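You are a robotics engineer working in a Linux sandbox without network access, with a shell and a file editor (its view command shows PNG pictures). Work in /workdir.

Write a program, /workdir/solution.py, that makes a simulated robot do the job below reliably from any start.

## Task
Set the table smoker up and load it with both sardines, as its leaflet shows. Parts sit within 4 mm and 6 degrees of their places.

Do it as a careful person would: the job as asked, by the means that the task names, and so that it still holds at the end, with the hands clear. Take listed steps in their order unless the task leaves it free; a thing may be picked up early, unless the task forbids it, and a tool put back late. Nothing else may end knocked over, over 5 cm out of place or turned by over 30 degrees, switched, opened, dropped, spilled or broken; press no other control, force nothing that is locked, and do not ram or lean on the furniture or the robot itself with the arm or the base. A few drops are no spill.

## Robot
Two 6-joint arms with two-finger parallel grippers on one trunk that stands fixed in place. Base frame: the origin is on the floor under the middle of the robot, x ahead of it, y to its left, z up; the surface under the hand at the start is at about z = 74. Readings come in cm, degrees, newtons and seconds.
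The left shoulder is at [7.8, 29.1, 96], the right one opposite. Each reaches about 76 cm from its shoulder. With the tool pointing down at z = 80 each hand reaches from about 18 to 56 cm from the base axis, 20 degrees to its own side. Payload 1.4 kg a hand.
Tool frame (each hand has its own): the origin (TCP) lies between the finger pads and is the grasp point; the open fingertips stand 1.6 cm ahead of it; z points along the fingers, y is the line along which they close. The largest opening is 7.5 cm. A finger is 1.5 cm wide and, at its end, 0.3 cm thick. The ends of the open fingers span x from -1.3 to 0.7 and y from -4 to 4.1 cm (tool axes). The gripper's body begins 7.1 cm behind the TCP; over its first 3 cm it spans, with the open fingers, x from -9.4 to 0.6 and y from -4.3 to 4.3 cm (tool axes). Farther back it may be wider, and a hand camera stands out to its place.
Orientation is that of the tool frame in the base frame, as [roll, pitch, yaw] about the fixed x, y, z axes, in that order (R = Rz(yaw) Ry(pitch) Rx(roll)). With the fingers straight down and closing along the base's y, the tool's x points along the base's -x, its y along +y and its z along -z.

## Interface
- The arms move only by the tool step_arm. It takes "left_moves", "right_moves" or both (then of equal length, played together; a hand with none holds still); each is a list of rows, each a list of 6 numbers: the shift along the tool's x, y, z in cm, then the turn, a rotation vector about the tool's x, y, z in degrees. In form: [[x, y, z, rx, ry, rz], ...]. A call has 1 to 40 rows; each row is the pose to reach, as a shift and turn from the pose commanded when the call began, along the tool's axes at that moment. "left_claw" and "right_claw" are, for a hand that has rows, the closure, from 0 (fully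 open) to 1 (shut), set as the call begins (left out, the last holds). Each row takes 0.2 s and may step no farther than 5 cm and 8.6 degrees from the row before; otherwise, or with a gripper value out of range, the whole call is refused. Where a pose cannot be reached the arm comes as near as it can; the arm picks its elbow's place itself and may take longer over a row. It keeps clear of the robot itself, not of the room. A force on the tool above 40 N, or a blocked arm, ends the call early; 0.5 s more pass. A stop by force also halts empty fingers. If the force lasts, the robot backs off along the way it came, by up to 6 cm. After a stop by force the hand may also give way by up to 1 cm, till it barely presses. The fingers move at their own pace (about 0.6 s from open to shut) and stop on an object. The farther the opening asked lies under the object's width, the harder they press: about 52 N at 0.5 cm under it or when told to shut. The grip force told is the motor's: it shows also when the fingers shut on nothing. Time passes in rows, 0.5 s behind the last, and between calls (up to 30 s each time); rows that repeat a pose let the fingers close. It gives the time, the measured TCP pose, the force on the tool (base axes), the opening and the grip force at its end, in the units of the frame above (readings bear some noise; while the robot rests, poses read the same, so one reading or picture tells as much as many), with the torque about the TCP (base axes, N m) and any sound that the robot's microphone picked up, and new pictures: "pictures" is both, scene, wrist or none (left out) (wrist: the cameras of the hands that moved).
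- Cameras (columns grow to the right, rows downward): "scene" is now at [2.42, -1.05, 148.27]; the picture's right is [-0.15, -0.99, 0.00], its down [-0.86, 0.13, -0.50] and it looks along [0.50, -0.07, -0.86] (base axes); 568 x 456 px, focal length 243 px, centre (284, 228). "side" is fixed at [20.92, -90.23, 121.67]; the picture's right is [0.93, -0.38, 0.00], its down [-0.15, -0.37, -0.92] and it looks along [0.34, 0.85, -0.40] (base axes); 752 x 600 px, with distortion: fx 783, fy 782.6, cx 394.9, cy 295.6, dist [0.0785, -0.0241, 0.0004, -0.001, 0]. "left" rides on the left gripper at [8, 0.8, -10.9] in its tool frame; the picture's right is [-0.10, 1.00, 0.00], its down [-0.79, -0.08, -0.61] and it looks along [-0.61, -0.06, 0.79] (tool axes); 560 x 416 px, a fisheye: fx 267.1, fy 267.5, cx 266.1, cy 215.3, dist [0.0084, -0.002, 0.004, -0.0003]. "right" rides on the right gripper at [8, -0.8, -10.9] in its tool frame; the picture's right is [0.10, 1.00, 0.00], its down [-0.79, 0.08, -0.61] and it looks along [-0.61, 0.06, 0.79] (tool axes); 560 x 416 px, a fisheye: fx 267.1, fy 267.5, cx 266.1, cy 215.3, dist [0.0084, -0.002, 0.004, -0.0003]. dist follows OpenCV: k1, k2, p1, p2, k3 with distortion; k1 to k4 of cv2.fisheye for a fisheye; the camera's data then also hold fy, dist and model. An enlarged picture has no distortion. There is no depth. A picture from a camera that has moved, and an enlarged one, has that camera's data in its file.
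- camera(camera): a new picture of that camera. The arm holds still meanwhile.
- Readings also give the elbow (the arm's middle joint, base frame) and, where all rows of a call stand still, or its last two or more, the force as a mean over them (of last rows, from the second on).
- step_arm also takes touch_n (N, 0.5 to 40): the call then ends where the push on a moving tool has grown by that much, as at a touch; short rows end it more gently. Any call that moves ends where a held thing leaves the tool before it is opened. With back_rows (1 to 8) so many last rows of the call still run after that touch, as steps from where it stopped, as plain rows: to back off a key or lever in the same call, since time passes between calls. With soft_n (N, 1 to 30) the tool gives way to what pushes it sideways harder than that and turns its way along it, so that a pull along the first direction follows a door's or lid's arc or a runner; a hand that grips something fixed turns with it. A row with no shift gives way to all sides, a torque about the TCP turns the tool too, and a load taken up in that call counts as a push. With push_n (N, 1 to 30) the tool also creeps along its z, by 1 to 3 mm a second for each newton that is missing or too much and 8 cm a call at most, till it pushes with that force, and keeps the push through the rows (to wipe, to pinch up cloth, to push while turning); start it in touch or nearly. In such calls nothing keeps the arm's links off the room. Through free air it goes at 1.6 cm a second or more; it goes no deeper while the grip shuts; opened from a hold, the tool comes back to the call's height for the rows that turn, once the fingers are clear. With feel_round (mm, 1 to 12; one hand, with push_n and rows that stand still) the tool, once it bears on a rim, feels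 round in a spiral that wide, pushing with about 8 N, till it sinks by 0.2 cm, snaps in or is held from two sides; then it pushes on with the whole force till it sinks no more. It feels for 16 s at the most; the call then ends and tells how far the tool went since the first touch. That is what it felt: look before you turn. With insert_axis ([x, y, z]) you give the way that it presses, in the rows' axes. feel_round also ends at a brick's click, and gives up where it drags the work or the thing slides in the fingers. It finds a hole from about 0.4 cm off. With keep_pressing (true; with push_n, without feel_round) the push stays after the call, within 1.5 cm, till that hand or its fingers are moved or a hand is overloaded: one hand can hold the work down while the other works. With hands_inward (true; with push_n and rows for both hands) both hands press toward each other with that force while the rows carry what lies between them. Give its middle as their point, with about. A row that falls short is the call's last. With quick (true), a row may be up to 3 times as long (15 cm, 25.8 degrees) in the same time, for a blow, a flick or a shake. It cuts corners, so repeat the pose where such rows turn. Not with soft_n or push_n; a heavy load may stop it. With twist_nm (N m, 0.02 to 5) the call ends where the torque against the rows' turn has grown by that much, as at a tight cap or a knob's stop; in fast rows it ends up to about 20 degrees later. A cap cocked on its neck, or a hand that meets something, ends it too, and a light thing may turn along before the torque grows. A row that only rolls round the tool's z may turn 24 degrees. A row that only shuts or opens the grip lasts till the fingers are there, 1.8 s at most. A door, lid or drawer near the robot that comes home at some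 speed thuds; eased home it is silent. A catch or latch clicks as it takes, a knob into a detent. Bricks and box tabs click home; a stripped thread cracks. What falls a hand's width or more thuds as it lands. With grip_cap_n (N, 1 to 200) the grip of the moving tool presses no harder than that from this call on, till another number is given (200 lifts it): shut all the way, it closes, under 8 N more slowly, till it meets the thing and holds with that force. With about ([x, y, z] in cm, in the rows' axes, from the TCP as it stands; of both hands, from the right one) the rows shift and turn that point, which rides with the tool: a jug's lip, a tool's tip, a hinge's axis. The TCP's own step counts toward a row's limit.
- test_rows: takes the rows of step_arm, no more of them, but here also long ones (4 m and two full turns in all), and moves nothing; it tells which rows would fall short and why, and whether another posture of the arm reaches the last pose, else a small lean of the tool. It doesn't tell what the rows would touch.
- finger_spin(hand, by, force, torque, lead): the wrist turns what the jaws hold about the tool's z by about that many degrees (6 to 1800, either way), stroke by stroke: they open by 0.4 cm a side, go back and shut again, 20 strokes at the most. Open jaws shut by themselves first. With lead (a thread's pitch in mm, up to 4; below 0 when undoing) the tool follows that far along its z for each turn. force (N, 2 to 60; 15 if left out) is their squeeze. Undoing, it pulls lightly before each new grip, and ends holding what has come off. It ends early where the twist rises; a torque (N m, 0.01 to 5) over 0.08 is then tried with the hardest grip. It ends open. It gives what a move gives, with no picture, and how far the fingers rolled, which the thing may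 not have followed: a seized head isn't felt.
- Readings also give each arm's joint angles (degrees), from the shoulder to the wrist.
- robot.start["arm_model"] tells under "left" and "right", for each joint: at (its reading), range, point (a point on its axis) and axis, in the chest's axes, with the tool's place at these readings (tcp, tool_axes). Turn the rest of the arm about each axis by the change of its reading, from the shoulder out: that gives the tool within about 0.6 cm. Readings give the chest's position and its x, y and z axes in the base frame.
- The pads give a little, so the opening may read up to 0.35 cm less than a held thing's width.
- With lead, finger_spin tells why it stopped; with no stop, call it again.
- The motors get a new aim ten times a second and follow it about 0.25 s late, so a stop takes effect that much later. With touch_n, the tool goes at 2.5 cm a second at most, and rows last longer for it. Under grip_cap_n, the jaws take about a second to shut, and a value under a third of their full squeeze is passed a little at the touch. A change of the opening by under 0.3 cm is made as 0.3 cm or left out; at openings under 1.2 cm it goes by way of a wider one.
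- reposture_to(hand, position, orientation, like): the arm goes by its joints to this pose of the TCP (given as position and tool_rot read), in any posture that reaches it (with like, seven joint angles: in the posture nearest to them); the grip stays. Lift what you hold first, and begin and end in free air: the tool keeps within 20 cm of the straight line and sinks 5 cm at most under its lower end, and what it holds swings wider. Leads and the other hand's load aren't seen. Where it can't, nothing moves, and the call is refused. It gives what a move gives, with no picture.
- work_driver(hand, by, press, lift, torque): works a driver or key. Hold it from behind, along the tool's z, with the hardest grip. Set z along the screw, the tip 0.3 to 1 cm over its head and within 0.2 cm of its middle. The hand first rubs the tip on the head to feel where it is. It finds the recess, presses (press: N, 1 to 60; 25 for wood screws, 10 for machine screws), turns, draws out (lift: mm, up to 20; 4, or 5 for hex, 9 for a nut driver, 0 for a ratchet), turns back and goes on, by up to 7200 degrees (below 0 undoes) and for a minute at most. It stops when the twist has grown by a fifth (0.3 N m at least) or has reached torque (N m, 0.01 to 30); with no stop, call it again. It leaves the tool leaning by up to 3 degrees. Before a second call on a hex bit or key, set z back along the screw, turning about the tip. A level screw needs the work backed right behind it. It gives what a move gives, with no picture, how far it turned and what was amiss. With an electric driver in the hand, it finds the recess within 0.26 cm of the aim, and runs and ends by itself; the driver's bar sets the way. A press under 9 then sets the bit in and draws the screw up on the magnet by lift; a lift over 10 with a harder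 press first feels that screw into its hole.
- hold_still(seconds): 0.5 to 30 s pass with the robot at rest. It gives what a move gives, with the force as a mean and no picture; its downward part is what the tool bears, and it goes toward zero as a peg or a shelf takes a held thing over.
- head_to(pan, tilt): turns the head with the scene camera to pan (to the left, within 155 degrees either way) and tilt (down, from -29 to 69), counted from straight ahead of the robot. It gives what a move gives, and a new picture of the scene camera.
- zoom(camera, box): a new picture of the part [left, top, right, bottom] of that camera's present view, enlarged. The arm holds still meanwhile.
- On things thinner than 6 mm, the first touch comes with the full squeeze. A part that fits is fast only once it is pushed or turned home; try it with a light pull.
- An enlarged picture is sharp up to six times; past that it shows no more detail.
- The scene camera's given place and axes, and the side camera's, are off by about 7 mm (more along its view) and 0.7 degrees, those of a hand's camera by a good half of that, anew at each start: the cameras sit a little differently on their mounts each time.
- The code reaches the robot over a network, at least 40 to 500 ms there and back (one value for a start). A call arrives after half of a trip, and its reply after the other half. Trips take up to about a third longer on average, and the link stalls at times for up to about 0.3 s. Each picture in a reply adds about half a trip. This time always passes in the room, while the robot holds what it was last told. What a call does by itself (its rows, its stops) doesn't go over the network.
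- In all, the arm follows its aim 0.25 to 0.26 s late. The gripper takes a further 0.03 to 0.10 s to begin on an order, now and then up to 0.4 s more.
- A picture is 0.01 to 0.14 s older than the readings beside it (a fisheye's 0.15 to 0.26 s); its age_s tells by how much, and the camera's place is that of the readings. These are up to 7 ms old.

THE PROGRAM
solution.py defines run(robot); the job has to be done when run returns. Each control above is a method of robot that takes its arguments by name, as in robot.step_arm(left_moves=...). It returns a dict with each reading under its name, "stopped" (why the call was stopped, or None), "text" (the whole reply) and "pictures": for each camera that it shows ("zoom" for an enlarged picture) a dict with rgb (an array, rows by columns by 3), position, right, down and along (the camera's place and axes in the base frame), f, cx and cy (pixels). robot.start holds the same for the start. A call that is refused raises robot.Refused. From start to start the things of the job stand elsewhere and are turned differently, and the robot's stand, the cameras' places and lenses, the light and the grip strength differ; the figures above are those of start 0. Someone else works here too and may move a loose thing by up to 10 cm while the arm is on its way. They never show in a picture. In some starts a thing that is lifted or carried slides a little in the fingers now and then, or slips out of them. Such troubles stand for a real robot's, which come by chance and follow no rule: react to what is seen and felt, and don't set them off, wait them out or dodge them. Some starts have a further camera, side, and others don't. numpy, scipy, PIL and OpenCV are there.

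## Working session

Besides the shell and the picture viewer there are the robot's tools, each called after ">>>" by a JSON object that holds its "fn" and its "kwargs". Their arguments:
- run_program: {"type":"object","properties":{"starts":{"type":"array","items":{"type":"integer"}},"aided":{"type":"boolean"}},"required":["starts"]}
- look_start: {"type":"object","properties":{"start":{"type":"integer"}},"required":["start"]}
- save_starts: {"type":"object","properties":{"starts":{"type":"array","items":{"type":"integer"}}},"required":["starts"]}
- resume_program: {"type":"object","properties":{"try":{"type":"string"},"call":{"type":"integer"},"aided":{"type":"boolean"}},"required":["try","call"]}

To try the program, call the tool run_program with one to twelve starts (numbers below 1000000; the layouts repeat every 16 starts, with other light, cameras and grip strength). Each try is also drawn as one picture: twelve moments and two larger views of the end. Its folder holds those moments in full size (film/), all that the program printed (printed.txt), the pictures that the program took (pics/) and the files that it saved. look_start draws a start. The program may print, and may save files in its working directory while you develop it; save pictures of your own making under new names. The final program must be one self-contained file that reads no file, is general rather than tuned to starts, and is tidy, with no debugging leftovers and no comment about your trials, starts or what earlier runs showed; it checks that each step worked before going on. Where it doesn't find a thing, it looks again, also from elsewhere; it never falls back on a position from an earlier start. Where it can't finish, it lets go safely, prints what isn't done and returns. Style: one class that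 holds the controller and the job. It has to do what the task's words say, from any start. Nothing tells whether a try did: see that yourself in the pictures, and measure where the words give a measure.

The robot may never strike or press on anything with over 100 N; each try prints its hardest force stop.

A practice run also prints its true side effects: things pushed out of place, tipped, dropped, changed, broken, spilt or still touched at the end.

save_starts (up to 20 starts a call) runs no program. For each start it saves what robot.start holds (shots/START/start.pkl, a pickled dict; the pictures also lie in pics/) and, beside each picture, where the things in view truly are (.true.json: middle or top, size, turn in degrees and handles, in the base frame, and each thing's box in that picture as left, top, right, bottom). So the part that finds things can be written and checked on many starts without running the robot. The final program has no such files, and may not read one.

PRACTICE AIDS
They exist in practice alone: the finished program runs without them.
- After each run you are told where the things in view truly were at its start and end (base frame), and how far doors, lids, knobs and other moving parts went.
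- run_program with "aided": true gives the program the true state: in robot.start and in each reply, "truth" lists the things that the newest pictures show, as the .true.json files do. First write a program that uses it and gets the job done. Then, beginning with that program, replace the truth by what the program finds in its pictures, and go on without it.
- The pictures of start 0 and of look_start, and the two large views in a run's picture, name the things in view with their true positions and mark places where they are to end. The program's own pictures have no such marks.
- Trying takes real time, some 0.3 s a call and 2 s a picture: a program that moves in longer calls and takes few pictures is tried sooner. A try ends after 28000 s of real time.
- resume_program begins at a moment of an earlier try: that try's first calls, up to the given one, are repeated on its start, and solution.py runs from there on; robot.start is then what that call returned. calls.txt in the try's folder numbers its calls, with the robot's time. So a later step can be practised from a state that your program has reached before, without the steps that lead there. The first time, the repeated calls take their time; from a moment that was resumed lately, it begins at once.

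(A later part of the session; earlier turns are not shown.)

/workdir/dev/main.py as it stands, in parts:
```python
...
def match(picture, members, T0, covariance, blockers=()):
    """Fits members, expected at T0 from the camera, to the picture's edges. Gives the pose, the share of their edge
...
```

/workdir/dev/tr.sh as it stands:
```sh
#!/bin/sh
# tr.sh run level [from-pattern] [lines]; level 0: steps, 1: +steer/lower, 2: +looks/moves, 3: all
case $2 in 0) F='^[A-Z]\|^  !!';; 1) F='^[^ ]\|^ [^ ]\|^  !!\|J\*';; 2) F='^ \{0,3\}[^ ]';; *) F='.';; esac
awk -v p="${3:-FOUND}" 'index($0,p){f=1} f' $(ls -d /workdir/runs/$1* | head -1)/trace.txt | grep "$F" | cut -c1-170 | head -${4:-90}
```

>>> {"fn": "run_program", "kwargs": {"starts": [53,54,55,56,60,61,62,63,64,67,89,90], "aided": true}}

```text
start 53: the program ran to its end; ended at 1030 s after 562 calls; force stops 0; side effects: none; picture: runs/028_start53/film.png
truly, at the start (base frame, cm): smoker stand middle [52.0, 5.3, 77.7], turned -82.0 degrees; spirit burner middle [37.8, -9.2, 75.8], turned 150.0 degrees; smoke pan middle [48.9, 29.2, 77.9], turned -88.0 degrees; wood chip cup middle [26.2, -4.3, 75.0], turned -155.0 degrees; drip plate middle [50.3, -24.8, 75.7], turned -22.0 degrees; wire rack middle [30.3, -25.1, 75.5], turned -5.0 degrees; sardine middle [30.1, 8.7, 75.2], turned -92.0 degrees; sardine middle [35.7, 8.6, 75.2], turned -92.0 degrees; smoker lid middle [29.2, 28.1, 75.9], turned -88.0 degrees; sardine tray middle [32.9, 8.7, 74.4], turned -92.0 degrees; wall clamp middle [32.4, -43.3, 76.5], turned 0.0 degrees; end wall middle [37.2, -44.0, 78.5], turned -90.0 degrees
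truly, at the end (base frame, cm): smoker stand middle [43.7, -5.1, 77.7], turned -112.0 degrees; spirit burner middle [43.7, -5.0, 76.4], turned -170.0 degrees; smoke pan middle [43.8, -5.2, 84.1], turned -112.0 degrees; wood chip cup middle [43.8, -5.1, 81.6], turned 94.0 degrees; drip plate middle [43.6, -5.1, 82.3], turned 68.0 degrees; wire rack middle [43.8, -5.1, 85.7], turned -111.0 degrees; sardine middle [46.5, -6.2, 85.4], turned -112.0 degrees; sardine middle [41.2, -4.3, 85.4], turned -112.0 degrees; smoker lid middle [43.7, -5.1, 89.2], turned -112.0 degrees; wall clamp middle [32.4, -43.3, 76.5], turned 0.0 degrees; end wall middle [37.2, -44.0, 78.5], turned -90.0 degrees; long wall middle [42.0, -48.5, 78.5], turned -90.0 degrees; wall clamp middle [32.4, -53.7, 76.5], turned 0.0 degrees; end wall middle [37.2, -53.0, 78.5], turned -90.0 degrees; draining rack middle [39.6, -48.5, 75.0], turned -90.0 degrees; long wall middle [46.8, -48.5, 78.5], turned -90.0 degrees
done 8 looks 239 real 1793 [(470, 'plate is not in hand as it was'), (481, 'put plate'), (1024, 'The smoker is set up and loaded.')]

start 54: the program ran to its end; ended at 926 s after 555 calls; force stops 0; side effects: none; picture: runs/028_start54/film.png
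truly, at the start (base frame, cm): smoker stand middle [53.9, 6.4, 77.7], turned -98.0 degrees; spirit burner middle [38.7, -7.0, 75.8], turned -95.0 degrees; smoke pan middle [56.7, 30.1, 77.9], turned -78.0 degrees; wood chip cup middle [29.2, -7.0, 75.0], turned -117.0 degrees; drip plate middle [54.6, -24.3, 75.7], turned 42.0 degrees; wire rack middle [35.5, -24.5, 75.5], turned -84.0 degrees; sardine middle [31.8, 8.2, 75.2], turned -85.0 degrees; sardine middle [37.4, 8.7, 75.2], turned -85.0 degrees; smoker lid middle [34.0, 30.2, 75.9], turned 90.0 degrees; sardine tray middle [34.6, 8.5, 74.4], turned -85.0 degrees; wall clamp middle [37.4, -43.3, 76.5], turned 0.0 degrees; end wall middle [42.2, -44.0, 78.5], turned -90.0 degrees
truly, at the end (base frame, cm): smoker stand middle [48.7, -3.7, 77.7], turned -112.0 degrees; spirit burner middle [48.6, -3.6, 76.4], turned -27.0 degrees; smoke pan middle [48.7, -3.8, 84.1], turned -112.0 degrees; wood chip cup middle [48.7, -3.7, 81.6], turned -15.0 degrees; drip plate middle [48.6, -3.7, 82.3], turned 68.0 degrees; wire rack middle [48.7, -3.6, 85.7], turned 68.0 degrees; sardine middle [51.2, -4.9, 85.4], turned -112.0 degrees; sardine middle [46.0, -2.7, 85.4], turned -112.0 degrees; smoker lid middle [48.8, -3.8, 89.2], turned 68.0 degrees; wall clamp middle [37.4, -43.3, 76.5], turned 0.0 degrees; end wall middle [42.2, -44.0, 78.5], turned -90.0 degrees; wall clamp middle [37.4, -53.7, 76.5], turned 0.0 degrees; end wall middle [42.2, -53.0, 78.5], turned -90.0 degrees; long wall middle [47.0, -48.5, 78.5], turned -90.0 degrees; draining rack middle [44.6, -48.5, 75.0], turned -90.0 degrees; long wall middle [51.8, -48.5, 78.5], turned -90.0 degrees
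done 8 looks 228 real 1647 [(306, 'cup is not where it was'), (838, 'left  6 (left hand): held thing left tool; com'), (921, 'The smoker is set up and loaded.')]

start 55: the program ran to its end; ended at 1378 s after 780 calls; force stops 0; side effects: none; picture: runs/028_start55/film.png
truly, at the start (base frame, cm): smoker stand middle [58.2, -7.9, 77.7], turned -89.0 degrees; spirit burner middle [52.6, -24.5, 75.8], turned -10.0 degrees; smoke pan middle [54.3, 14.2, 77.9], turned 174.0 degrees; wood chip cup middle [42.0, -16.6, 75.0], turned -67.0 degrees; drip plate middle [55.5, -38.6, 75.7], turned -3.0 degrees; wire rack middle [34.9, -32.2, 75.5], turned -107.0 degrees; sardine middle [35.4, -3.7, 75.2], turned -85.0 degrees; sardine middle [40.9, -3.3, 75.2], turned -85.0 degrees; smoker lid middle [35.4, 17.7, 75.9], turned -91.0 degrees; wall clamp middle [37.4, -53.3, 76.5], turned 0.0 degrees; sardine tray middle [38.2, -3.5, 74.4], turned -85.0 degrees; end wall middle [42.2, -54.0, 78.5], turned -90.0 degrees; wall clamp middle [37.4, -63.7, 76.5], turned 0.0 degrees; end wall middle [42.2, -63.0, 78.5], turned -90.0 degrees; long wall middle [47.0, -58.5, 78.5], turned -90.0 degrees; draining rack middle [44.6, -58.5, 75.0], turned -90.0 degrees
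truly, at the end (base frame, cm): smoker stand middle [53.4, -27.9, 77.7], turned 179.0 degrees; spirit burner middle [53.4, -27.8, 76.4], turned -27.0 degrees; smoke pan middle [53.3, -27.9, 84.1], turned -2.0 degrees; wood chip cup middle [53.3, -28.0, 81.6], turned -24.0 degrees; drip plate middle [53.2, -27.9, 82.3], turned -1.0 degrees; wire rack middle [53.4, -27.8, 85.7], turned 178.0 degrees; sardine middle [53.2, -30.7, 85.4], turned 179.0 degrees; sardine middle [53.3, -25.1, 85.4], turned 178.0 degrees; smoker lid middle [53.4, -28.0, 89.2], turned 178.0 degrees; wall clamp middle [37.4, -53.3, 76.5], turned 0.0 degrees; end wall middle [42.2, -54.0, 78.5], turned -90.0 degrees; long wall middle [47.0, -58.5, 78.5], turned -90.0 degrees; wall clamp middle [37.4, -63.7, 76.5], turned 0.0 degrees; end wall middle [42.2, -63.0, 78.5], turned -90.0 degrees; draining rack middle [44.6, -58.5, 75.0], turned -90.0 degrees; long wall middle [51.8, -58.5, 78.5], turned -90.0 degrees
done 8 looks 340 real 2226 [(134, 'right  14 (right hand): held thing left tool; '), (189, 'right  11 (right hand): held thing left tool; '), (336, 'not found: plate'), (378, 'not found: plate'), (417, 'not found: plate'), (455, 'not found: plate'), (477, 'pan is not where it was'), (503, 'pan is not where it was'), (528, 'pan is not where it was'), (573, 'put pan'), (854, 'right  7 (right hand): held thing left tool; c'), (1176, 'reseat sardine 1'), (1374, 'The smoker is set up and loaded.')]

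start 56: the program ran to its end; ended at 1158 s after 591 calls; force stops 0; side effects: none; picture: runs/028_start56/film.png
truly, at the start (base frame, cm): smoker stand middle [50.9, 3.8, 77.7], turned -94.0 degrees; spirit burner middle [35.7, -9.0, 75.8], turned -126.0 degrees; smoke pan middle [53.0, 26.9, 77.9], turned -93.0 degrees; wood chip cup middle [51.7, -12.7, 75.0], turned -82.0 degrees; drip plate middle [52.2, -23.5, 75.7], turned 6.0 degrees; wire rack middle [31.2, -26.6, 75.5], turned -120.0 degrees; sardine middle [29.1, 6.3, 75.2], turned -91.0 degrees; sardine middle [34.7, 6.2, 75.2], turned -91.0 degrees; smoker lid middle [36.8, 27.3, 75.9], turned -90.0 degrees; sardine tray middle [31.9, 6.2, 74.4], turned -91.0 degrees; wall clamp middle [32.4, -43.3, 76.5], turned 0.0 degrees; end wall middle [37.2, -44.0, 78.5], turned -90.0 degrees
truly, at the end (base frame, cm): smoker stand middle [45.6, 3.8, 77.7], turned -95.0 degrees; spirit burner middle [45.7, 3.8, 76.4], turned -56.0 degrees; smoke pan middle [45.6, 3.9, 84.1], turned -95.0 degrees; wood chip cup middle [45.5, 3.9, 81.6], turned -86.0 degrees; drip plate middle [45.6, 4.0, 82.3], turned 85.0 degrees; wire rack middle [45.7, 4.0, 85.7], turned -95.0 degrees; sardine middle [43.0, 4.2, 85.4], turned -96.0 degrees; sardine middle [48.5, 3.6, 85.4], turned -96.0 degrees; smoker lid middle [45.5, 3.8, 89.2], turned -95.0 degrees; wall clamp middle [32.4, -43.3, 76.5], turned 0.0 degrees; end wall middle [37.2, -44.0, 78.5], turned -90.0 degrees; wall clamp middle [32.4, -53.7, 76.5], turned 0.0 degrees; long wall middle [42.0, -48.5, 78.5], turned -90.0 degrees; end wall middle [37.2, -53.0, 78.5], turned -90.0 degrees; draining rack middle [39.6, -48.5, 75.0],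 turned -90.0 degrees; long wall middle [46.8, -48.5, 78.5], turned -90.0 degrees
done 8 looks 255 real 1913 [(553, 'plate is not where it was'), (1151, 'The smoker is set up and loaded.')]

start 60: the program ran to its end; ended at 988 s after 622 calls; force stops 0; side effects: none; picture: runs/028_start60/film.png
truly, at the start (base frame, cm): smoker stand middle [55.0, -5.6, 77.7], turned -99.0 degrees; spirit burner middle [41.8, -15.8, 75.8], turned -71.0 degrees; smoke pan middle [53.1, 23.1, 77.9], turned -73.0 degrees; wood chip cup middle [32.6, -17.0, 75.0], turned -137.0 degrees; drip plate middle [62.9, -29.6, 75.7], turned -110.0 degrees; wire rack middle [42.0, -32.1, 75.5], turned -93.0 degrees; sardine middle [34.2, 1.5, 75.2], turned -92.0 degrees; sardine middle [39.8, 1.3, 75.2], turned -92.0 degrees; smoker lid middle [33.6, 24.1, 75.9], turned -72.0 degrees; sardine tray middle [37.0, 1.4, 74.4], turned -92.0 degrees; wall clamp middle [37.4, -48.3, 76.5], turned 0.0 degrees; end wall middle [42.2, -49.0, 78.5], turned -90.0 degrees
truly, at the end (base frame, cm): smoker stand middle [48.8, -11.0, 77.7], turned -100.0 degrees; spirit burner middle [48.8, -10.9, 76.4], turned -21.0 degrees; smoke pan middle [48.7, -10.9, 84.1], turned -100.0 degrees; wood chip cup middle [48.7, -10.9, 81.6], turned -87.0 degrees; drip plate middle [48.8, -10.9, 82.3], turned -100.0 degrees; wire rack middle [48.9, -10.8, 85.7], turned -100.0 degrees; sardine middle [51.6, -11.4, 85.4], turned -100.0 degrees; sardine middle [46.1, -10.3, 85.4], turned -100.0 degrees; smoker lid middle [48.6, -11.0, 89.2], turned -100.0 degrees; wall clamp middle [37.4, -48.3, 76.5], turned 0.0 degrees; end wall middle [42.2, -49.0, 78.5], turned -90.0 degrees;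 wall clamp middle [37.4, -58.7, 76.5], turned 0.0 degrees; long wall middle [47.0, -53.5, 78.5], turned -90.0 degrees; end wall middle [42.2, -58.0, 78.5], turned -90.0 degrees; draining rack middle [44.6, -53.5, 75.0], turned -90.0 degrees; long wall middle [51.8, -53.5, 78.5], turned -90.0 degrees
done 8 looks 273 real 1909 [(797, 'reseat sardine 2'), (871, 'reseat sardine 2'), (984, 'The smoker is set up and loaded.')]

start 61: the program ran to its end; ended at 947 s after 550 calls; force stops 0; side effects: none; picture: runs/028_start61/film.png
truly, at the start (base frame, cm): smoker stand middle [52.0, 4.6, 77.7], turned -98.0 degrees; spirit burner middle [48.1, -12.6, 75.8], turned 22.0 degrees; smoke pan middle [51.3, 29.4, 77.9], turned -86.0 degrees; wood chip cup middle [29.2, -7.1, 75.0], turned -95.0 degrees; drip plate middle [63.0, -30.8, 75.7], turned -72.0 degrees; wire rack middle [36.1, -23.5, 75.5], turned -84.0 degrees; sardine middle [32.4, 5.9, 75.2], turned -90.0 degrees; sardine middle [38.0, 5.9, 75.2], turned -90.0 degrees; smoker lid middle [35.5, 26.5, 75.9], turned -91.0 degrees; sardine tray middle [35.2, 5.9, 74.4], turned -90.0 degrees; wall clamp middle [37.4, -43.3, 76.5], turned 0.0 degrees; end wall middle [42.2, -44.0, 78.5], turned -90.0 degrees
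truly, at the end (base frame, cm): smoker stand middle [48.2, -4.2, 77.7], turned -113.0 degrees; spirit burner middle [48.1, -4.2, 76.4], turned 91.0 degrees; smoke pan middle [48.3, -4.2, 84.1], turned -113.0 degrees; drip plate middle [48.4, -4.3, 82.3], turned -113.0 degrees; wire rack middle [48.4, -4.1, 85.7], turned -113.0 degrees; sardine middle [50.9, -5.2, 85.4], turned -113.0 degrees; sardine middle [45.7, -3.2, 85.4], turned -113.0 degrees; smoker lid middle [48.2, -4.2, 89.2], turned -113.0 degrees; wall clamp middle [37.4, -43.3, 76.5], turned 0.0 degrees; end wall middle [42.2, -44.0, 78.5], turned -90.0 degrees; wall clamp middle [37.4, -53.7, 76.5], turned 0.0 degrees; end wall middle [42.2, -53.0, 78.5], turned -90.0 degrees; long wall middle [47.0, -48.5, 78.5], turned -90.0 degrees; draining rack middle [44.6, -48.5, 75.0], turned -90.0 degrees; long wall middle [51.8, -48.5, 78.5], turned -90.0 degrees; sardine tray middle [35.3, 5.9, 74.4], turned -90.0 degrees
done 8 looks 235 real 1694 [(942, 'The smoker is set up and loaded.')]

start 62: the program ran to its end; ended at 1157 s after 635 calls; force stops 0; side effects: none; picture: runs/028_start62/film.png
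truly, at the start (base frame, cm): smoker stand middle [52.0, -6.0, 77.7], turned -84.0 degrees; spirit burner middle [40.6, -16.3, 75.8], turned -90.0 degrees; smoke pan middle [55.3, 18.1, 77.9], turned -79.0 degrees; wood chip cup middle [33.3, -21.1, 75.0], turned 170.0 degrees; drip plate middle [55.0, -25.6, 75.7], turned 171.0 degrees; wire rack middle [34.9, -35.8, 75.5], turned -25.0 degrees; sardine middle [32.1, -2.1, 75.2], turned -90.0 degrees; sardine middle [37.7, -2.1, 75.2], turned -90.0 degrees; smoker lid middle [35.3, 17.3, 75.9], turned -89.0 degrees; sardine tray middle [34.9, -2.1, 74.4], turned -90.0 degrees
truly, at the end (base frame, cm): smoker stand middle [53.3, -11.8, 77.7], turned -11.0 degrees; spirit burner middle [53.3, -11.9, 76.4], turned 19.0 degrees; smoke pan middle [53.3, -11.7, 84.1], turned 169.0 degrees; wood chip cup middle [53.4, -11.6, 81.6], turned -140.0 degrees; drip plate middle [53.5, -11.8, 82.3], turned 168.0 degrees; wire rack middle [53.4, -11.7, 85.7], turned -11.0 degrees; sardine middle [52.8, -14.4, 85.4], turned 168.0 degrees; sardine middle [53.9, -8.8, 85.4], turned 169.0 degrees; smoker lid middle [53.4, -11.6, 89.2], turned 169.0 degrees; wall clamp middle [37.4, -53.3, 76.5], turned 0.0 degrees; end wall middle [42.2, -54.0, 78.5], turned -90.0 degrees; long wall middle [47.0, -58.5, 78.5], turned -90.0 degrees; wall clamp middle [37.4, -63.7, 76.5], turned 0.0 degrees; end wall middle [42.2, -63.0, 78.5], turned -90.0 degrees; draining rack middle [44.6, -58.5, 75.0], turned -90.0 degrees; long wall middle [51.8, -58.5, 78.5], turned -90.0 degrees
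done 8 looks 261 real 1904 [(227, 'put pan'), (274, 'pan is not where it was'), (1010, 'reseat sardine 2'), (1151, 'The smoker is set up and loaded.')]

start 63: the program ran to its end; ended at 869 s after 508 calls; force stops 0; side effects: none; picture: runs/028_start63/film.png
truly, at the start (base frame, cm): smoker stand middle [54.2, 1.4, 77.7], turned -180.0 degrees; spirit burner middle [43.1, -11.6, 75.8], turned 19.0 degrees; smoke pan middle [52.1, 24.0, 77.9], turned -92.0 degrees; wood chip cup middle [31.8, -11.0, 75.0], turned 33.0 degrees; drip plate middle [54.1, -24.6, 75.7], turned -82.0 degrees; wire rack middle [36.2, -29.5, 75.5], turned -65.0 degrees; sardine middle [29.6, 5.5, 75.2], turned -90.0 degrees; sardine middle [35.2, 5.5, 75.2], turned -90.0 degrees; smoker lid middle [33.9, 25.5, 75.9], turned -93.0 degrees; sardine tray middle [32.4, 5.5, 74.4], turned -90.0 degrees
truly, at the end (base frame, cm): smoker stand middle [45.0, -7.3, 77.7], turned -106.0 degrees; spirit burner middle [44.9, -7.4, 76.4], turned 92.0 degrees; smoke pan middle [44.9, -7.4, 84.1], turned -106.0 degrees; wood chip cup middle [44.9, -7.3, 81.6], turned -102.0 degrees; drip plate middle [44.8, -7.4, 82.3], turned -106.0 degrees; wire rack middle [44.8, -7.5, 85.7], turned 74.0 degrees; sardine middle [47.7, -8.1, 85.4], turned -107.0 degrees; sardine middle [42.3, -6.6, 85.4], turned -106.0 degrees; smoker lid middle [44.9, -7.5, 89.2], turned -106.0 degrees; wall clamp middle [37.4, -48.3, 76.5], turned 0.0 degrees; end wall middle [42.2, -49.0, 78.5], turned -90.0 degrees; wall clamp middle [37.4, -58.7, 76.5], turned 0.0 degrees; long wall middle [47.0, -53.5, 78.5], turned -90.0 degrees; end wall middle [42.2, -58.0, 78.5], turned -90.0 degrees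; draining rack middle [44.6, -53.5, 75.0], turned -90.0 degrees; long wall middle [51.8, -53.5, 78.5], turned -90.0 degrees
done 8 looks 221 real 1603 [(864, 'The smoker is set up and loaded.')]

start 64: the program ran to its end; ended at 1523 s after 824 calls; force stops 0; side effects: none; picture: runs/028_start64/film.png
truly, at the start (base frame, cm): smoker stand middle [54.5, -3.8, 77.7], turned 105.0 degrees; spirit burner middle [42.4, -20.0, 75.8], turned -109.0 degrees; smoke pan middle [58.3, 24.1, 77.9], turned -1.0 degrees; wood chip cup middle [30.6, -17.7, 75.0], turned -75.0 degrees; drip plate middle [55.8, -34.2, 75.7], turned -70.0 degrees; wire rack middle [38.6, -34.7, 75.5], turned 91.0 degrees; sardine middle [34.7, -3.1, 75.2], turned -87.0 degrees; sardine middle [40.3, -2.8, 75.2], turned -87.0 degrees; smoker lid middle [36.7, 19.3, 75.9], turned -96.0 degrees; sardine tray middle [37.5, -3.0, 74.4], turned -87.0 degrees; wall clamp middle [37.4, -53.3, 76.5], turned 0.0 degrees
truly, at the end (base frame, cm): smoker stand middle [50.1, -15.3, 77.7], turned 77.0 degrees; spirit burner middle [50.0, -15.3, 76.4], turned -46.0 degrees; smoke pan middle [50.2, -15.4, 84.1], turned -103.0 degrees; wood chip cup middle [50.2, -15.4, 81.6], turned -27.0 degrees; drip plate middle [50.3, -15.4, 82.3], turned -103.0 degrees; wire rack middle [50.0, -15.3, 85.7], turned -103.0 degrees; sardine middle [53.0, -15.9, 85.4], turned -104.0 degrees; sardine middle [47.4, -14.7, 85.4], turned -104.0 degrees; smoker lid middle [50.3, -15.3, 89.2], turned -103.0 degrees; wall clamp middle [37.4, -53.3, 76.5], turned 0.0 degrees; end wall middle [42.2, -54.0, 78.5], turned -90.0 degrees; wall clamp middle [37.4, -63.7, 76.5], turned 0.0 degrees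; long wall middle [47.0, -58.5, 78.5], turned -90.0 degrees; end wall middle [42.2, -63.0, 78.5], turned -90.0 degrees; draining rack middle [44.6, -58.5, 75.0], turned -90.0 degrees; long wall middle [51.8, -58.5, 78.5], turned -90.0 degrees
done 8 looks 320 real 2335 [(647, 'right  11 (right hand): held thing left tool; '), (1052, 'reseat rack'), (1235, 'right  9 (right hand): held thing left tool; c'), (1294, 'put sardine 2'), (1517, 'The smoker is set up and loaded.')]

start 67: the program ran to its end; ended at 774 s after 457 calls; force stops 0; side effects: none; picture: runs/028_start67/film.png
truly, at the start (base frame, cm): smoker stand middle [47.2, 4.9, 77.7], turned -94.0 degrees; spirit burner middle [48.2, -11.0, 75.8], turned 172.0 degrees; smoke pan middle [52.1, 30.2, 77.9], turned 82.0 degrees; wood chip cup middle [57.3, -15.6, 75.0], turned 163.0 degrees; drip plate middle [40.2, -23.9, 75.7], turned 94.0 degrees; wire rack middle [26.2, -21.5, 75.5], turned -98.0 degrees; sardine middle [28.1, -1.2, 75.2], turned -100.0 degrees; sardine middle [33.6, -2.2, 75.2], turned -100.0 degrees; smoker lid middle [34.4, 29.5, 75.9], turned 73.0 degrees; sardine tray middle [30.9, -1.7, 74.4], turned -100.0 degrees; wall clamp middle [32.4, -43.3, 76.5], turned 0.0 degrees
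truly, at the end (base frame, cm): smoker stand middle [45.3, -4.2, 77.7], turned -94.0 degrees; spirit burner middle [45.4, -4.3, 76.4], turned -117.0 degrees; smoke pan middle [45.4, -4.2, 84.1], turned 86.0 degrees; wood chip cup middle [45.4, -4.3, 81.6], turned 97.0 degrees; drip plate middle [45.3, -4.3, 82.3], turned 86.0 degrees; wire rack middle [45.4, -4.2, 85.7], turned -94.0 degrees; sardine middle [42.5, -4.2, 85.5], turned -105.0 degrees; sardine middle [33.6, -2.2, 75.2], turned -100.0 degrees; smoker lid middle [34.4, 29.5, 75.9], turned 73.0 degrees; wall clamp middle [32.4, -43.3, 76.5], turned 0.0 degrees; end wall middle [37.2, -44.0, 78.5], turned -90.0 degrees; wall clamp middle [32.4, -53.7, 76.5], turned 0.0 degrees; long wall middle [42.0, -48.5, 78.5], turned -90.0 degrees; end wall middle [37.2, -53.0, 78.5], turned -90.0 degrees; draining rack middle [39.6, -48.5, 75.0], turned -90.0 degrees; long wall middle [46.8, -48.5, 78.5], turned -90.0 degrees
done 5 looks 195 real 1344 [(201, 'left  11 (left hand): held thing left tool; co'), (226, 'pan is not where it was'), (668, 'right  29 (right hand): held thing left tool; '), (682, 'no hand reaches sardine 1 and its seat'), (682, 'no hand reaches sardine 1 and its seat'), (682, 'no hand reaches sardine 1 and its seat'), (682, 'no hand reaches sardine 1 and its seat'), (749, 'fingers do not get round sardine 1'), (756, 'no hand reaches sardine 1 and its seat'), (756, 'no hand reaches sardine 1 and its seat'), (756, 'no hand reaches sardine 1 and its seat'), (756, 'no hand reaches sardine 1 and its seat'), (756, 'Not done: sardine 1, sardine 2, lid')]

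start 89: the program ran to its end; ended at 1449 s after 731 calls; force stops 0; side effects: none; picture: runs/028_start89/film.png
truly, at the start (base frame, cm): smoker stand middle [58.1, 1.3, 77.7], turned 97.0 degrees; spirit burner middle [45.1, -7.8, 75.8], turned -102.0 degrees; smoke pan middle [58.0, 28.6, 77.9], turned -94.0 degrees; wood chip cup middle [36.2, -7.9, 75.0], turned 71.0 degrees; drip plate middle [59.9, -22.4, 75.7], turned -3.0 degrees; wire rack middle [42.8, -24.7, 75.5], turned -85.0 degrees; sardine middle [37.6, 5.9, 75.2], turned -84.0 degrees; sardine middle [43.2, 6.5, 75.2], turned -84.0 degrees; smoker lid middle [39.8, 29.5, 75.9], turned -173.0 degrees; sardine tray middle [40.4, 6.2, 74.4], turned -84.0 degrees; wall clamp middle [42.4, -43.3, 76.5], turned 0.0 degrees; end wall middle [47.2, -44.0, 78.5], turned -90.0 degrees
truly, at the end (base frame, cm): smoker stand middle [52.4, -5.7, 77.7], turned 47.0 degrees; spirit burner middle [52.3, -5.7, 76.4], turned -143.0 degrees; smoke pan middle [52.5, -5.7, 84.1], turned -133.0 degrees; wood chip cup middle [52.6, -5.7, 81.6], turned 118.0 degrees; drip plate middle [52.6, -5.6, 82.3], turned 47.0 degrees; wire rack middle [52.6, -5.6, 85.7], turned -133.0 degrees; sardine middle [54.6, -7.6, 85.4], turned -133.0 degrees; sardine middle [50.4, -3.9, 85.4], turned -134.0 degrees; smoker lid middle [52.6, -5.8, 89.2], turned 47.0 degrees; wall clamp middle [42.4, -43.3, 76.5], turned 0.0 degrees; end wall middle [47.2, -44.0, 78.5], turned -90.0 degrees; wall clamp middle [42.4, -53.7, 76.5], turned 0.0 degrees; end wall middle [47.2, -53.0, 78.5], turned -90.0 degrees; long wall middle [52.0, -48.5, 78.5], turned -90.0 degrees; draining rack middle [49.6, -48.5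, 75.0], turned -90.0 degrees; long wall middle [56.8, -48.5, 78.5], turned -90.0 degrees
done 8 looks 305 real 2250 [(179, 'right  9 (right hand): held thing left tool; c'), (249, 'left  6 (left hand): held thing left tool; com'), (396, 'put pan'), (1101, 'put sardine 2'), (1442, 'The smoker is set up and loaded.')]

start 90: the program ran to its end; ended at 1127 s after 622 calls; force stops 0; side effects: none; picture: runs/028_start90/film.png
truly, at the start (base frame, cm): smoker stand middle [59.7, -6.7, 77.7], turned -91.0 degrees; spirit burner middle [46.1, -17.8, 75.8], turned -91.0 degrees; smoke pan middle [59.8, 18.3, 77.9], turned -78.0 degrees; wood chip cup middle [37.5, -17.5, 75.0], turned -79.0 degrees; drip plate middle [57.5, -34.7, 75.7], turned -44.0 degrees; wire rack middle [38.7, -30.8, 75.5], turned -88.0 degrees; sardine middle [36.4, -2.8, 75.2], turned -95.0 degrees; sardine middle [42.0, -3.3, 75.2], turned -95.0 degrees; smoker lid middle [41.8, 17.8, 75.9], turned -104.0 degrees; sardine tray middle [39.2, -3.1, 74.4], turned -95.0 degrees
truly, at the end (base frame, cm): smoker stand middle [53.1, -14.6, 77.7], turned -130.0 degrees; spirit burner middle [53.1, -14.5, 76.4], turned -47.0 degrees; smoke pan middle [53.1, -14.4, 84.1], turned -130.0 degrees; wood chip cup middle [53.1, -14.5, 81.6], turned -143.0 degrees; drip plate middle [53.1, -14.5, 82.3], turned -130.0 degrees; wire rack middle [53.2, -14.4, 85.7], turned 51.0 degrees; sardine middle [51.1, -12.7, 85.4], turned -131.0 degrees; sardine middle [55.3, -16.3, 85.4], turned -133.0 degrees; smoker lid middle [53.1, -14.5, 89.2], turned -130.0 degrees; wall clamp middle [42.4, -53.3, 76.5], turned 0.0 degrees; end wall middle [47.2, -54.0, 78.5], turned -90.0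 degrees; wall clamp middle [42.4, -63.7, 76.5], turned 0.0 degrees; end wall middle [47.2, -63.0, 78.5], turned -90.0 degrees; long wall middle [52.0, -58.5, 78.5], turned -90.0 degrees; draining rack middle [49.6, -58.5, 75.0], turned -90.0 degrees; long wall middle [56.8, -58.5, 78.5], turned -90.0 degrees
done 8 looks 269 real 1965 [(144, 'right  12 (right hand): held thing left tool; '), (260, 'pan is not where it was'), (309, 'put pan'), (462, 'right  10 (right hand): held thing left tool; '), (607, 'right  11 (right hand): held thing left tool; '), (1122, 'The smoker is set up and loaded.')]
```

```bash
cd /workdir; grep -h "SEATED" runs/028_*/trace.txt | awk '{print}' | grep -v "^UN" | python -c "
import sys,re,numpy as np
d={}
for l in sys.stdin:
    m=re.match(r'SEATED (\w+).*true \[(.*?)\]',l)
    if m: d.setdefault(m[1],[]).append([float(x) for x in m[2].split()])
for k,v in d.items():
    v=np.array(v)
    if k=='sardine': v[:,1]=np.abs(v[:,1])-2.8
    print(k,len(v),'max side %.2f'%np.hypot(v[:,0],v[:,1]).max(),'yaw',np.abs(v[:,3]).max(),'tilt',v[:,4].max())
"; sh dev/tr.sh 028_start67 2 "SEAT sardine 1" 60 | cut -c1-150
```

```text
burner 12 max side 0.14 yaw 0.0 tilt 0.0
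pan 12 max side 1.50 yaw 1.0 tilt 12.0
cup 12 max side 0.50 yaw 0.0 tilt 12.0
plate 12 max side 0.22 yaw 0.0 tilt 0.0
rack 12 max side 0.22 yaw 1.0 tilt 0.0
sardine 22 max side 0.22 yaw 3.0 tilt 0.0
lid 11 max side 0.14 yaw 0.0 tilt 0.0
SEAT sardine 1 far [48.7 -4.7 84.6] strain 0.0
DROP sardine 1 from 91.2 [48.1 -4.0 83.8]
TROUBLE the right hand was stopped: stopped in row 29 (right hand): the held thing left the tool; 
 relax right
  grip right 3.3 -> 3.29 0.0
  move r 12 dq [-0.0 3.7 -19.5 13.8 0.1 -0.0] qerr [-0.0 0.4 0.4 -0.6 0.1 -0.1] err [.16 .10 -.50] F [6 3 0]
   #155 r  [.28 -.01 -.26][0.3 0.3 0.3] 
  move r 25 dq [-46.7 -49.5 76.3 -8.9 -19.1 37.5] qerr [0.2 0.3 -0.4 0.6 -0.1 -0.0] err [-.01 .06 .08] F [1 1 0]
   #156 s   
   #157 s   
   #158 s sar1*39 [.00 .00 -.00][-0.0 0.0 0.0] 
   #159 s  [.00 -.00 -.00][0.0 0.0 -0.0] 
   #160 s  [.00 .00 .00][0.0 -0.0 -0.0] 
   #161 s sar1*34 [-.00 -.00 -.00][0.0 0.0 0.0] 
   #162 s  [.00 .00 -.00][0.0 -0.0 -0.0] 
   #163 s sar1*86 [-.02 -.06 -.73][11.9 3.3 -3.2] 
FOUND sar[43 -5]-104 missing 
TROUBLE no hand reaches the sardine 1 and its seat
   #164 s   
   #165 s   
   #166 s sar1*86 [-.00 -.01 -.05][0.9 0.2 -0.2] 
   #167 s sar2*90 [-.00 -.00 .00][0.0 0.0 -0.0] 
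TROUBLE no hand reaches the sardine 1 and its seat
   #168 s   
   #169 s   
   #170 s sar1*86 [-.00 -.00 -.02][0.5 0.1 -0.1] 
TROUBLE no hand reaches the sardine 1 and its seat
   #171 s   
   #172 s   
   #173 s sar1*85 [-.00 -.00 -.02][0.3 0.1 -0.1] 
   #174 s sar2*89 [-.00 -.00 .00][0.0 0.0 -0.0] 
TROUBLE no hand reaches the sardine 1 and its seat
   #175 s   
   #176 s   
   #177 s sar1*87 [-.00 -.00 -.00][0.3 -0.0 -0.1] 
PICK sardine 1 right lean 25 [-1.9 0.0 1.9] side -99 t=682
  move r 26 dq [57.3 27.1 -26.0 -25.0 -0.8 -21.8] qerr [-0.1 0.0 -0.1 0.1 0.1 0.2] err [-.02 -.04 -.01] F [1 0 4]
  grip right 3.3 -> 3.29 0.1
   #178 r sar1*98 [-.10 -.26 .14][-1.5 0.0 -1.3] 
  move r 8 dq [-0.1 0.0 10.3 -12.1 0.4 -1.4] qerr [-0.1 0.0 0.0 0.2 -0.1 -0.1] err [.01 -.15 -.03] F [0 1 3]
   #179 r sar1*87 [-.16 -.12 -.07][-0.3 -0.3 0.2] 
   #180 r sar1*89 [-.01 -.07 -.06][0.2 -0.1 0.2] 
 steer right 1 [.05 -.10] side 0.12 z[.01 .04]
 lower right 0.1 3 [-.05 -.09] side 0.12 z[1.42 1.46] F [-7 -4 5]
   #181 r sar1*93 [.02 .04 .02][-0.1 0.2 0.2] 
 steer right 2 [.01 .08] side 0.08 z[.06 .08]
 lower right 0.1 3 [.01 .00] side 0.02 z[1.38 1.42] F [-5 -5 6]
   #182 r sar1*92 [-.07 .08 .00][-0.2 -0.0 0.0] 
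 steer right 2 [.09 .14] side 0.18 z[-.28 -.26]
 lower right 0.1 4 [-.16 -.14] side 0.22 z[1.00 1.03] F [-3 -4 3]
TROUBLE the fingers do not get round the sardine 1
  move r 28 dq [-56.3 -28.9 15.1 39.2 -0.4 22.5] qerr [0.1 0.3 0.1 0.4 -0.2 0.0] err [-.21 .03 -.11] F [-4 4 -3]
   #183 s   
   #184 s   
   #185 s sar1*88 [-.00 -.00 .00][0.1 0.0 -0.0] 
TROUBLE no hand reaches the sardine 1 and its seat
   #186 s   
   #187 s   
   #188 s sar1*89 [-.00 -.00 .00][0.1 0.0 -0.0] 
TROUBLE no hand reaches the sardine 1 and its seat
```

```bash
cd /workdir; sh dev/tr.sh 028_start55 0 FOUND 45 | cut -c1-150
```

```text
FOUND sta[58 -8]91 pan[54 14]174 lid[35 18]89 pla[55 -39]177 bur[52 -25]0 tra[38 -4]95 sar[35 -4]-85 sar[41 -3]-85 rac[34 -32]73 cup[42 -17]0 missing 
PICK burner right lean 30 [-0.1 0.4 2.9] side 105 t=4
SEAT burner far [57.9 -8.0 74.6] strain 0.0
SEATED burner [.03 .00 .02 .00] true [-0.0 -0.0 0.0 -0.0 0.0] err[-.01 .03 -.00 .00]
PICK stand right lean 30 [-0.5 0.3 2.3] side -119 t=92
DROP stand from 79.7 [61.2 -7.9 75.7]
TROUBLE the right hand was stopped: stopped in row 14 (right hand): the held thing left the tool; 
PICK stand right lean 25 [-0.2 0.4 2.3] side -152 t=149
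DROP stand from 80.1 [61.6 -7.9 75.7]
TROUBLE the right hand was stopped: stopped in row 11 (right hand): the held thing left the tool; 
PICK stand right lean 25 [-0.1 0.4 2.3] side -167 t=204
ARRANGED [58.2 -8.1] 88 -> [56.0 -25.9] -2
FOUND  missing {'plate'}
TROUBLE not found: plate
FOUND  missing {'plate'}
TROUBLE not found: plate
FOUND  missing {'plate'}
TROUBLE not found: plate
FOUND  missing {'plate'}
TROUBLE not found: plate
PICK pan right lean 50 [2.2 5.7 7.0] side 174 t=464
TROUBLE the pan is not where it was
PICK pan right lean 50 [0.2 5.7 7.0] side 174 t=488
TROUBLE the pan is not where it was
PICK pan right lean 50 [2.2 5.7 7.0] side 174 t=514
TROUBLE the pan is not where it was
PICK pan left lean 25 [0.1 5.7 7.1] side 174 t=539
PUT pan [52.0 0.0 74.0] 100
PICK pan right lean 20 [-0.0 5.7 7.1] side -80 t=606
SEAT pan far [53.6 -26.6 81.0] strain 0.0
SEATED pan [.09 .00 .26 .10] true [-0.0 1.5 -0.2 0.0 12.0] err[.06 -.09 .04 .14]
PICK cup right lean 40 [-0.4 0.4 2.5] side 135 t=704
SEAT cup far [53.4 -26.3 81.6] strain 0.0
SEATED cup [.08 .01 .01 .00] true [0.0 -0.5 0.1 -0.0 12.0] err[-.03 .04 -.02 .00]
PICK plate right lean 20 [0.3 0.0 4.3] side 177 t=824
SEAT plate far [53.4 -26.2 81.6] strain 0.0
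DROP plate from 84.7 [56.2 -39.4 77.5]
TROUBLE the right hand was stopped: stopped in row 7 (right hand): the held thing left the tool; t
PICK plate right lean 20 [0.3 0.0 4.3] side 174 t=867
SEAT plate far [53.2 -27.8 80.6] strain 0.0
SEATED plate [.12 .03 .10 .09] true [-0.1 -0.0 0.1 0.0 0.0] err[.01 .06 -.04 .09]
PICK rack right lean 20 [-0.1 0.0 2.7] side -107 t=960
SEAT rack far [53.2 -27.8 84.2] strain 0.0
SEATED rack [.16 .02 .09 .87] true [0.1 -0.1 0.0 -1.0 0.0] err[.04 .04 .02 .13]
PICK sardine 1 right lean 20 [-1.0 0.0 1.9] side -85 t=1064
```

```bash
cd /workdir; sh dev/tr.sh 028_start55 2 "PICK stand" 100 | cut -c1-160 | grep -v "steer\|grip"
```

```text
PICK stand right lean 30 [-0.5 0.3 2.3] side -119 t=92
  move r 30 dq [35.9 53.9 -46.5 -32.0 22.0 -20.5] qerr [0.0 0.1 -0.1 0.3 -0.4 -0.0] err [-.05 -.13 -.09] F [2 0 2]
   #29 r sta*84 [-1.27 -.35 .31][1.1 -0.9 -3.5] 
  move r 10 dq [0.8 4.2 5.3 -11.1 -3.1 -1.2] qerr [-0.1 0.3 -0.6 0.6 0.1 0.3] err [.03 -.03 .00] F [2 1 2]
   #30 r tra 43 sta*72 [-.01 .03 -.03][0.1 -0.2 0.4] 
   #31 r sta*67 [.01 -.03 .01][0.1 0.1 -0.0] 
 lower right 0.1 2 [-.07 -.03] side 0.09 z[.12 .14] F [1 -0 3]
   #32 r sta*67 [.04 .00 -.01][0.1 -0.1 0.3] 
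  move r 9 dq [0.0 -1.0 -0.5 1.5 -0.0 0.0] qerr [-0.1 0.4 0.5 -1.4 -0.1 -0.1] err [.19 -.06 -.49] F [2 0 -10]
   #33 r sta*70 [.00 -.05 .03][-0.0 -0.1 -0.2] 
DROP stand from 79.7 [61.2 -7.9 75.7]
TROUBLE the right hand was stopped: stopped in row 14 (right hand): the held thing left the tool; 
 relax right
  move r 12 dq [0.0 -3.3 -6.7 10.1 -0.0 0.0] qerr [0.1 -0.0 0.8 -0.8 0.0 -0.0] err [-.09 .07 -.33] F [-0 0 -3]
   #34 r bur 15 staJ*72 [2.92 -2.00 -1.56][5.6 12.6 0.5] 
  move r 27 dq [-35.5 -47.5 38.7 45.6 -14.4 6.7] qerr [0.3 -0.7 -0.4 0.6 0.0 0.3] err [-.09 .18 .45] F [-1 2 -4]
   #35 s   
   #36 s   
   #37 s sta*83 [.02 .00 -.03][-0.0 0.2 -0.1] 
PICK stand right lean 25 [-0.2 0.4 2.3] side -152 t=149
  move r 30 dq [39.8 56.3 -51.7 -32.5 1.4 10.7] qerr [0.1 0.2 -0.2 0.4 0.3 -0.1] err [-.14 .12 -.08] F [1 -0 2]
   #38 r sta*78 [.89 -.44 .08][-0.5 1.2 1.6] 
  move r 10 dq [-0.3 2.4 8.7 -11.5 1.8 0.7] qerr [-0.0 -0.1 -0.3 0.3 -0.5 0.3] err [.08 -.12 .19] F [2 1 2]
   #39 r sta*79 [-.27 -.01 -.07][-0.0 -0.2 0.1] 
   #40 r sta*82 [-.19 .24 -.08][-0.2 -0.3 -0.2] 
 lower right 0.1 1 [.03 .03] side 0.05 z[-.01 .03] F [-4 -1 2]
   #41 r sta*80 [.05 -.20 .02][0.0 0.1 0.1] 
  move r 9 dq [0.0 -0.9 -0.6 1.5 -0.0 0.0] qerr [0.0 0.5 0.4 -1.3 -0.0 -0.0] err [.13 .09 -.50] F [2 1 -10]
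   #42 r sta*79 [.04 -.03 .00][0.2 0.5 0.3] 
DROP stand from 80.1 [61.6 -7.9 75.7]
TROUBLE the right hand was stopped: stopped in row 11 (right hand): the held thing left the tool; 
 relax right
  move r 12 dq [0.0 -2.5 -8.1 10.6 0.0 -0.0] qerr [-0.0 0.1 -0.0 -0.2 0.2 -0.1] err [.06 .03 -.05] F [-2 0 -3]
   #43 r bur 9 sta*12 [1.36 -.03 1.75][0.9 2.0 0.2] 
  move r 29 dq [-37.7 -52.0 49.6 37.3 4.6 -20.5] qerr [0.2 -1.0 0.5 0.1 -0.2 0.4] err [-.25 .12 .23] F [4 -0 3]
   #44 s bur 16 sta 23  
   #45 s bur 15 sta 18  
   #46 s bur 8 staJ*52 [1.10 3.62 -.25][4.9 -0.9 -11.1] 
   #47 s bur*59 staJ*73 [.09 .64 -.76][-10.7 0.9 -0.3] err[-.10 .11 -.01]0.0
PICK stand right lean 25 [-0.1 0.4 2.3] side -167 t=204
  move r 31 dq [40.5 58.1 -54.8 -30.3 -5.5 24.6] qerr [0.1 0.4 -0.0 0.1 -0.2 0.2] err [-.13 -.03 -.40] F [3 0 3]
   #48 r sta*82 [.20 -.45 -.37][0.1 0.6 0.8] 
  move r 9 dq [-0.3 1.2 9.6 -11.3 1.2 -0.0] qerr [-0.0 -0.3 -0.2 0.4 0.0 -0.0] err [.02 .01 .34] F [-2 0 2]
   #49 r sta*86 [-.22 -.06 -.07][0.0 -0.1 0.1] 
   #50 r sta*85 [-.11 -.08 -.01][0.1 -0.2 -0.2] 
 lower right 0.1 2 [-.05 -.03] side 0.06 z[.10 .12] F [-2 -0 2]
   #51 r sta*84 [.00 .09 .02][-0.1 -0.0 0.1] 
  move r 9 dq [-0.0 -0.9 -0.6 1.5 0.0 -0.0] qerr [0.1 0.5 0.3 -1.2 -0.1 0.0] err [.14 .10 -.49] F [3 1 -9]
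   #52 r sta*83 [-.00 -.03 -.02][-0.1 0.3 0.2] 
  move r 14 dq [-1.1 -2.1 2.3 1.0 -6.3 13.1] qerr [0.8 0.8 -0.0 -1.3 1.6 -2.7] err [-.15 1.05 -.56] F [11 6 -12]
   #53 r sta*83 [-.00 -.01 .00][0.4 0.1 -0.2] 
  move r 8 dq [-2.7 -2.7 3.7 -0.9 -0.3 1.3] qerr [1.2 1.1 -0.2 -1.8 0.3 0.8] err [.01 1.42 -.72] F [6 6 -11]
   #54 r sta*80 [-.01 -.04 .01][0.5 0.0 -0.5] 
  move r 14 dq [-1.9 -0.6 -1.4 5.8 -6.9 12.2] qerr [-0.1 0.4 0.6 0.0 2.4 1.1] err [-.60 .46 -.80] F [5 4 -13]
   #55 r sta*78 pla 3 [.00 -.05 .02][-0.5 0.0 -0.2] 
  move r 14 dq [-0.1 -3.0 3.8 2.8 -8.3 13.2] qerr [-0.0 0.7 0.3 -1.0 1.5 0.4] err [-.10 .43 -.78] F [12 6 -14]
   #56 r sta*78 pla 0 [.00 -.02 .01][0.2 0.1 0.1] 
  move r 14 dq [-1.2 1.8 -5.7 9.7 -5.7 13.9] qerr [-0.8 0.0 1.2 1.3 -0.4 -0.0] err [-.91 -1.17 -.62] F [-13 -4 -14]
   #57 r staJ*77 [.05 -.09 -.01][2.7 0.8 0.9] 
  move r 13 dq [-0.7 3.8 -8.9 9.6 -2.3 14.9] qerr [-0.5 0.5 0.8 0.7 -0.9 0.3] err [-.66 -.88 -.73] F [-15 -4 -15]
   #58 r sta*77 [-.00 -.01 .01][0.7 0.2 0.2] 
  move r 13 dq [-0.8 -0.8 -0.3 6.9 -0.2 15.5] qerr [-0.1 0.8 -0.4 -0.5 0.1 -0.2] err [.16 -.02 -.50] F [7 3 -15]
   #59 r sta*79 rac 0 pla 0 [-.00 -.01 .00][0.3 0.1 0.1] 
  move r 6 dq [-1.9 -2.6 3.9 -2.3 -0.1 -2.1] qerr [0.4 1.3 -0.1 -0.8 -0.1 0.1] err [-.05 .27 -1.06] F [8 4 -16]
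   #60 r sta*81 rac 0 pla 0 [.00 -.01 -.00][0.3 0.1 0.1] 
  move r 7 dq [-2.3 -2.9 3.0 -1.7 0.2 -2.4] qerr [-0.3 1.5 -0.7 0.2 -0.1 0.1] err [-.13 -.31 -.92] F [8 3 -17]
   #61 r sta*76 handJ* [.00 -.01 .00][0.1 0.0 0.1] 
  move r 16 dq [-4.5 -5.2 -6.9 11.1 4.2 -6.5] qerr [-0.1 1.1 0.5 -0.3 -0.6 0.0] err [-.31 -.28 -1.11] F [9 2 -16]
   #62 r sta*80 handJ* [.00 -.01 .00][0.1 0.0 0.1] 
 lower right -0.2 0 [-1.24 .26] side 1.31 z[-5.96 -5.69] F [9 2 -16]
 relax right
  move r 12 dq [-0.0 -1.5 -9.8 11.3 0.0 -0.0] qerr [-0.0 -0.3 0.3 -0.1 0.0 -0.1] err [-.04 -.01 .11] F [-2 -0 -4]
   #63 r bur 17 rac 8 sta*22 [.00 -.00 -.00][0.0 -0.0 -0.0] 
ARRANGED [58.2 -8.1] 88 -> [56.0 -25.9] -2
  move r 29 dq [-20.8 -22.6 -6.8 33.3 22.5 -99.2] qerr [0.3 -0.2 0.8 -27.1 -0.0 0.0] err [10.96 -2.42 -0.35] F [2 -0 -2]
   #64 s   
   #65 s bur 23 sta 26  
   #66 s pla 39 bur 23 staJ*58 [2.66 -2.07 -4.33][-0.1 8.2 -7.3] 
   #67 s pla*66 [.02 .00 .01][-0.0 0.0 0.0] 
   #68 s bur*78 sta*62 [-.07 .02 -.11][-0.0 0.0 -0.0] err[.04 -.04 .01]0.0
  move l 15 dq [-32.2 22.3 -27.6 4.9 -0.0 -32.0] qerr [0.1 0.6 -0.3 0.7 0.0 0.0] err [-.16 .12 -.17] F [-6 2 -3]
   #69 l bur 15 sta 20  
  move l 11 dq [-1.4 12.7 -20.0 -11.6 6.5 3.8] qerr [0.0 0.5 -0.9 0.2 -0.1 -0.2] err [.23 -.09 .10] F [-9 4 -4]
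   #70 l   
  move l 20 dq [32.9 -36.0 50.4 4.1 -6.5 33.0] qerr [-0.1 -1.2 1.0 -0.4 0.1 0.1] err [-.25 -.06 .06] F [6 1 1]
  move r 20 dq [28.1 50.4 -91.8 45.4 -0.0 23.4] qerr [-0.2 -0.2 6.6 -41.5 0.1 -0.0] err [15.93 3.11 -1.71] F [-7 -2 -5]
   #71 r bur 22 sta 12  
  move r 11 dq [6.0 -4.4 -6.6 21.0 -11.1 -0.1] qerr [-0.3 -0.5 7.5 -19.0 0.7 0.1] err [6.35 1.92 -.89] F [2 -0 -1]
```

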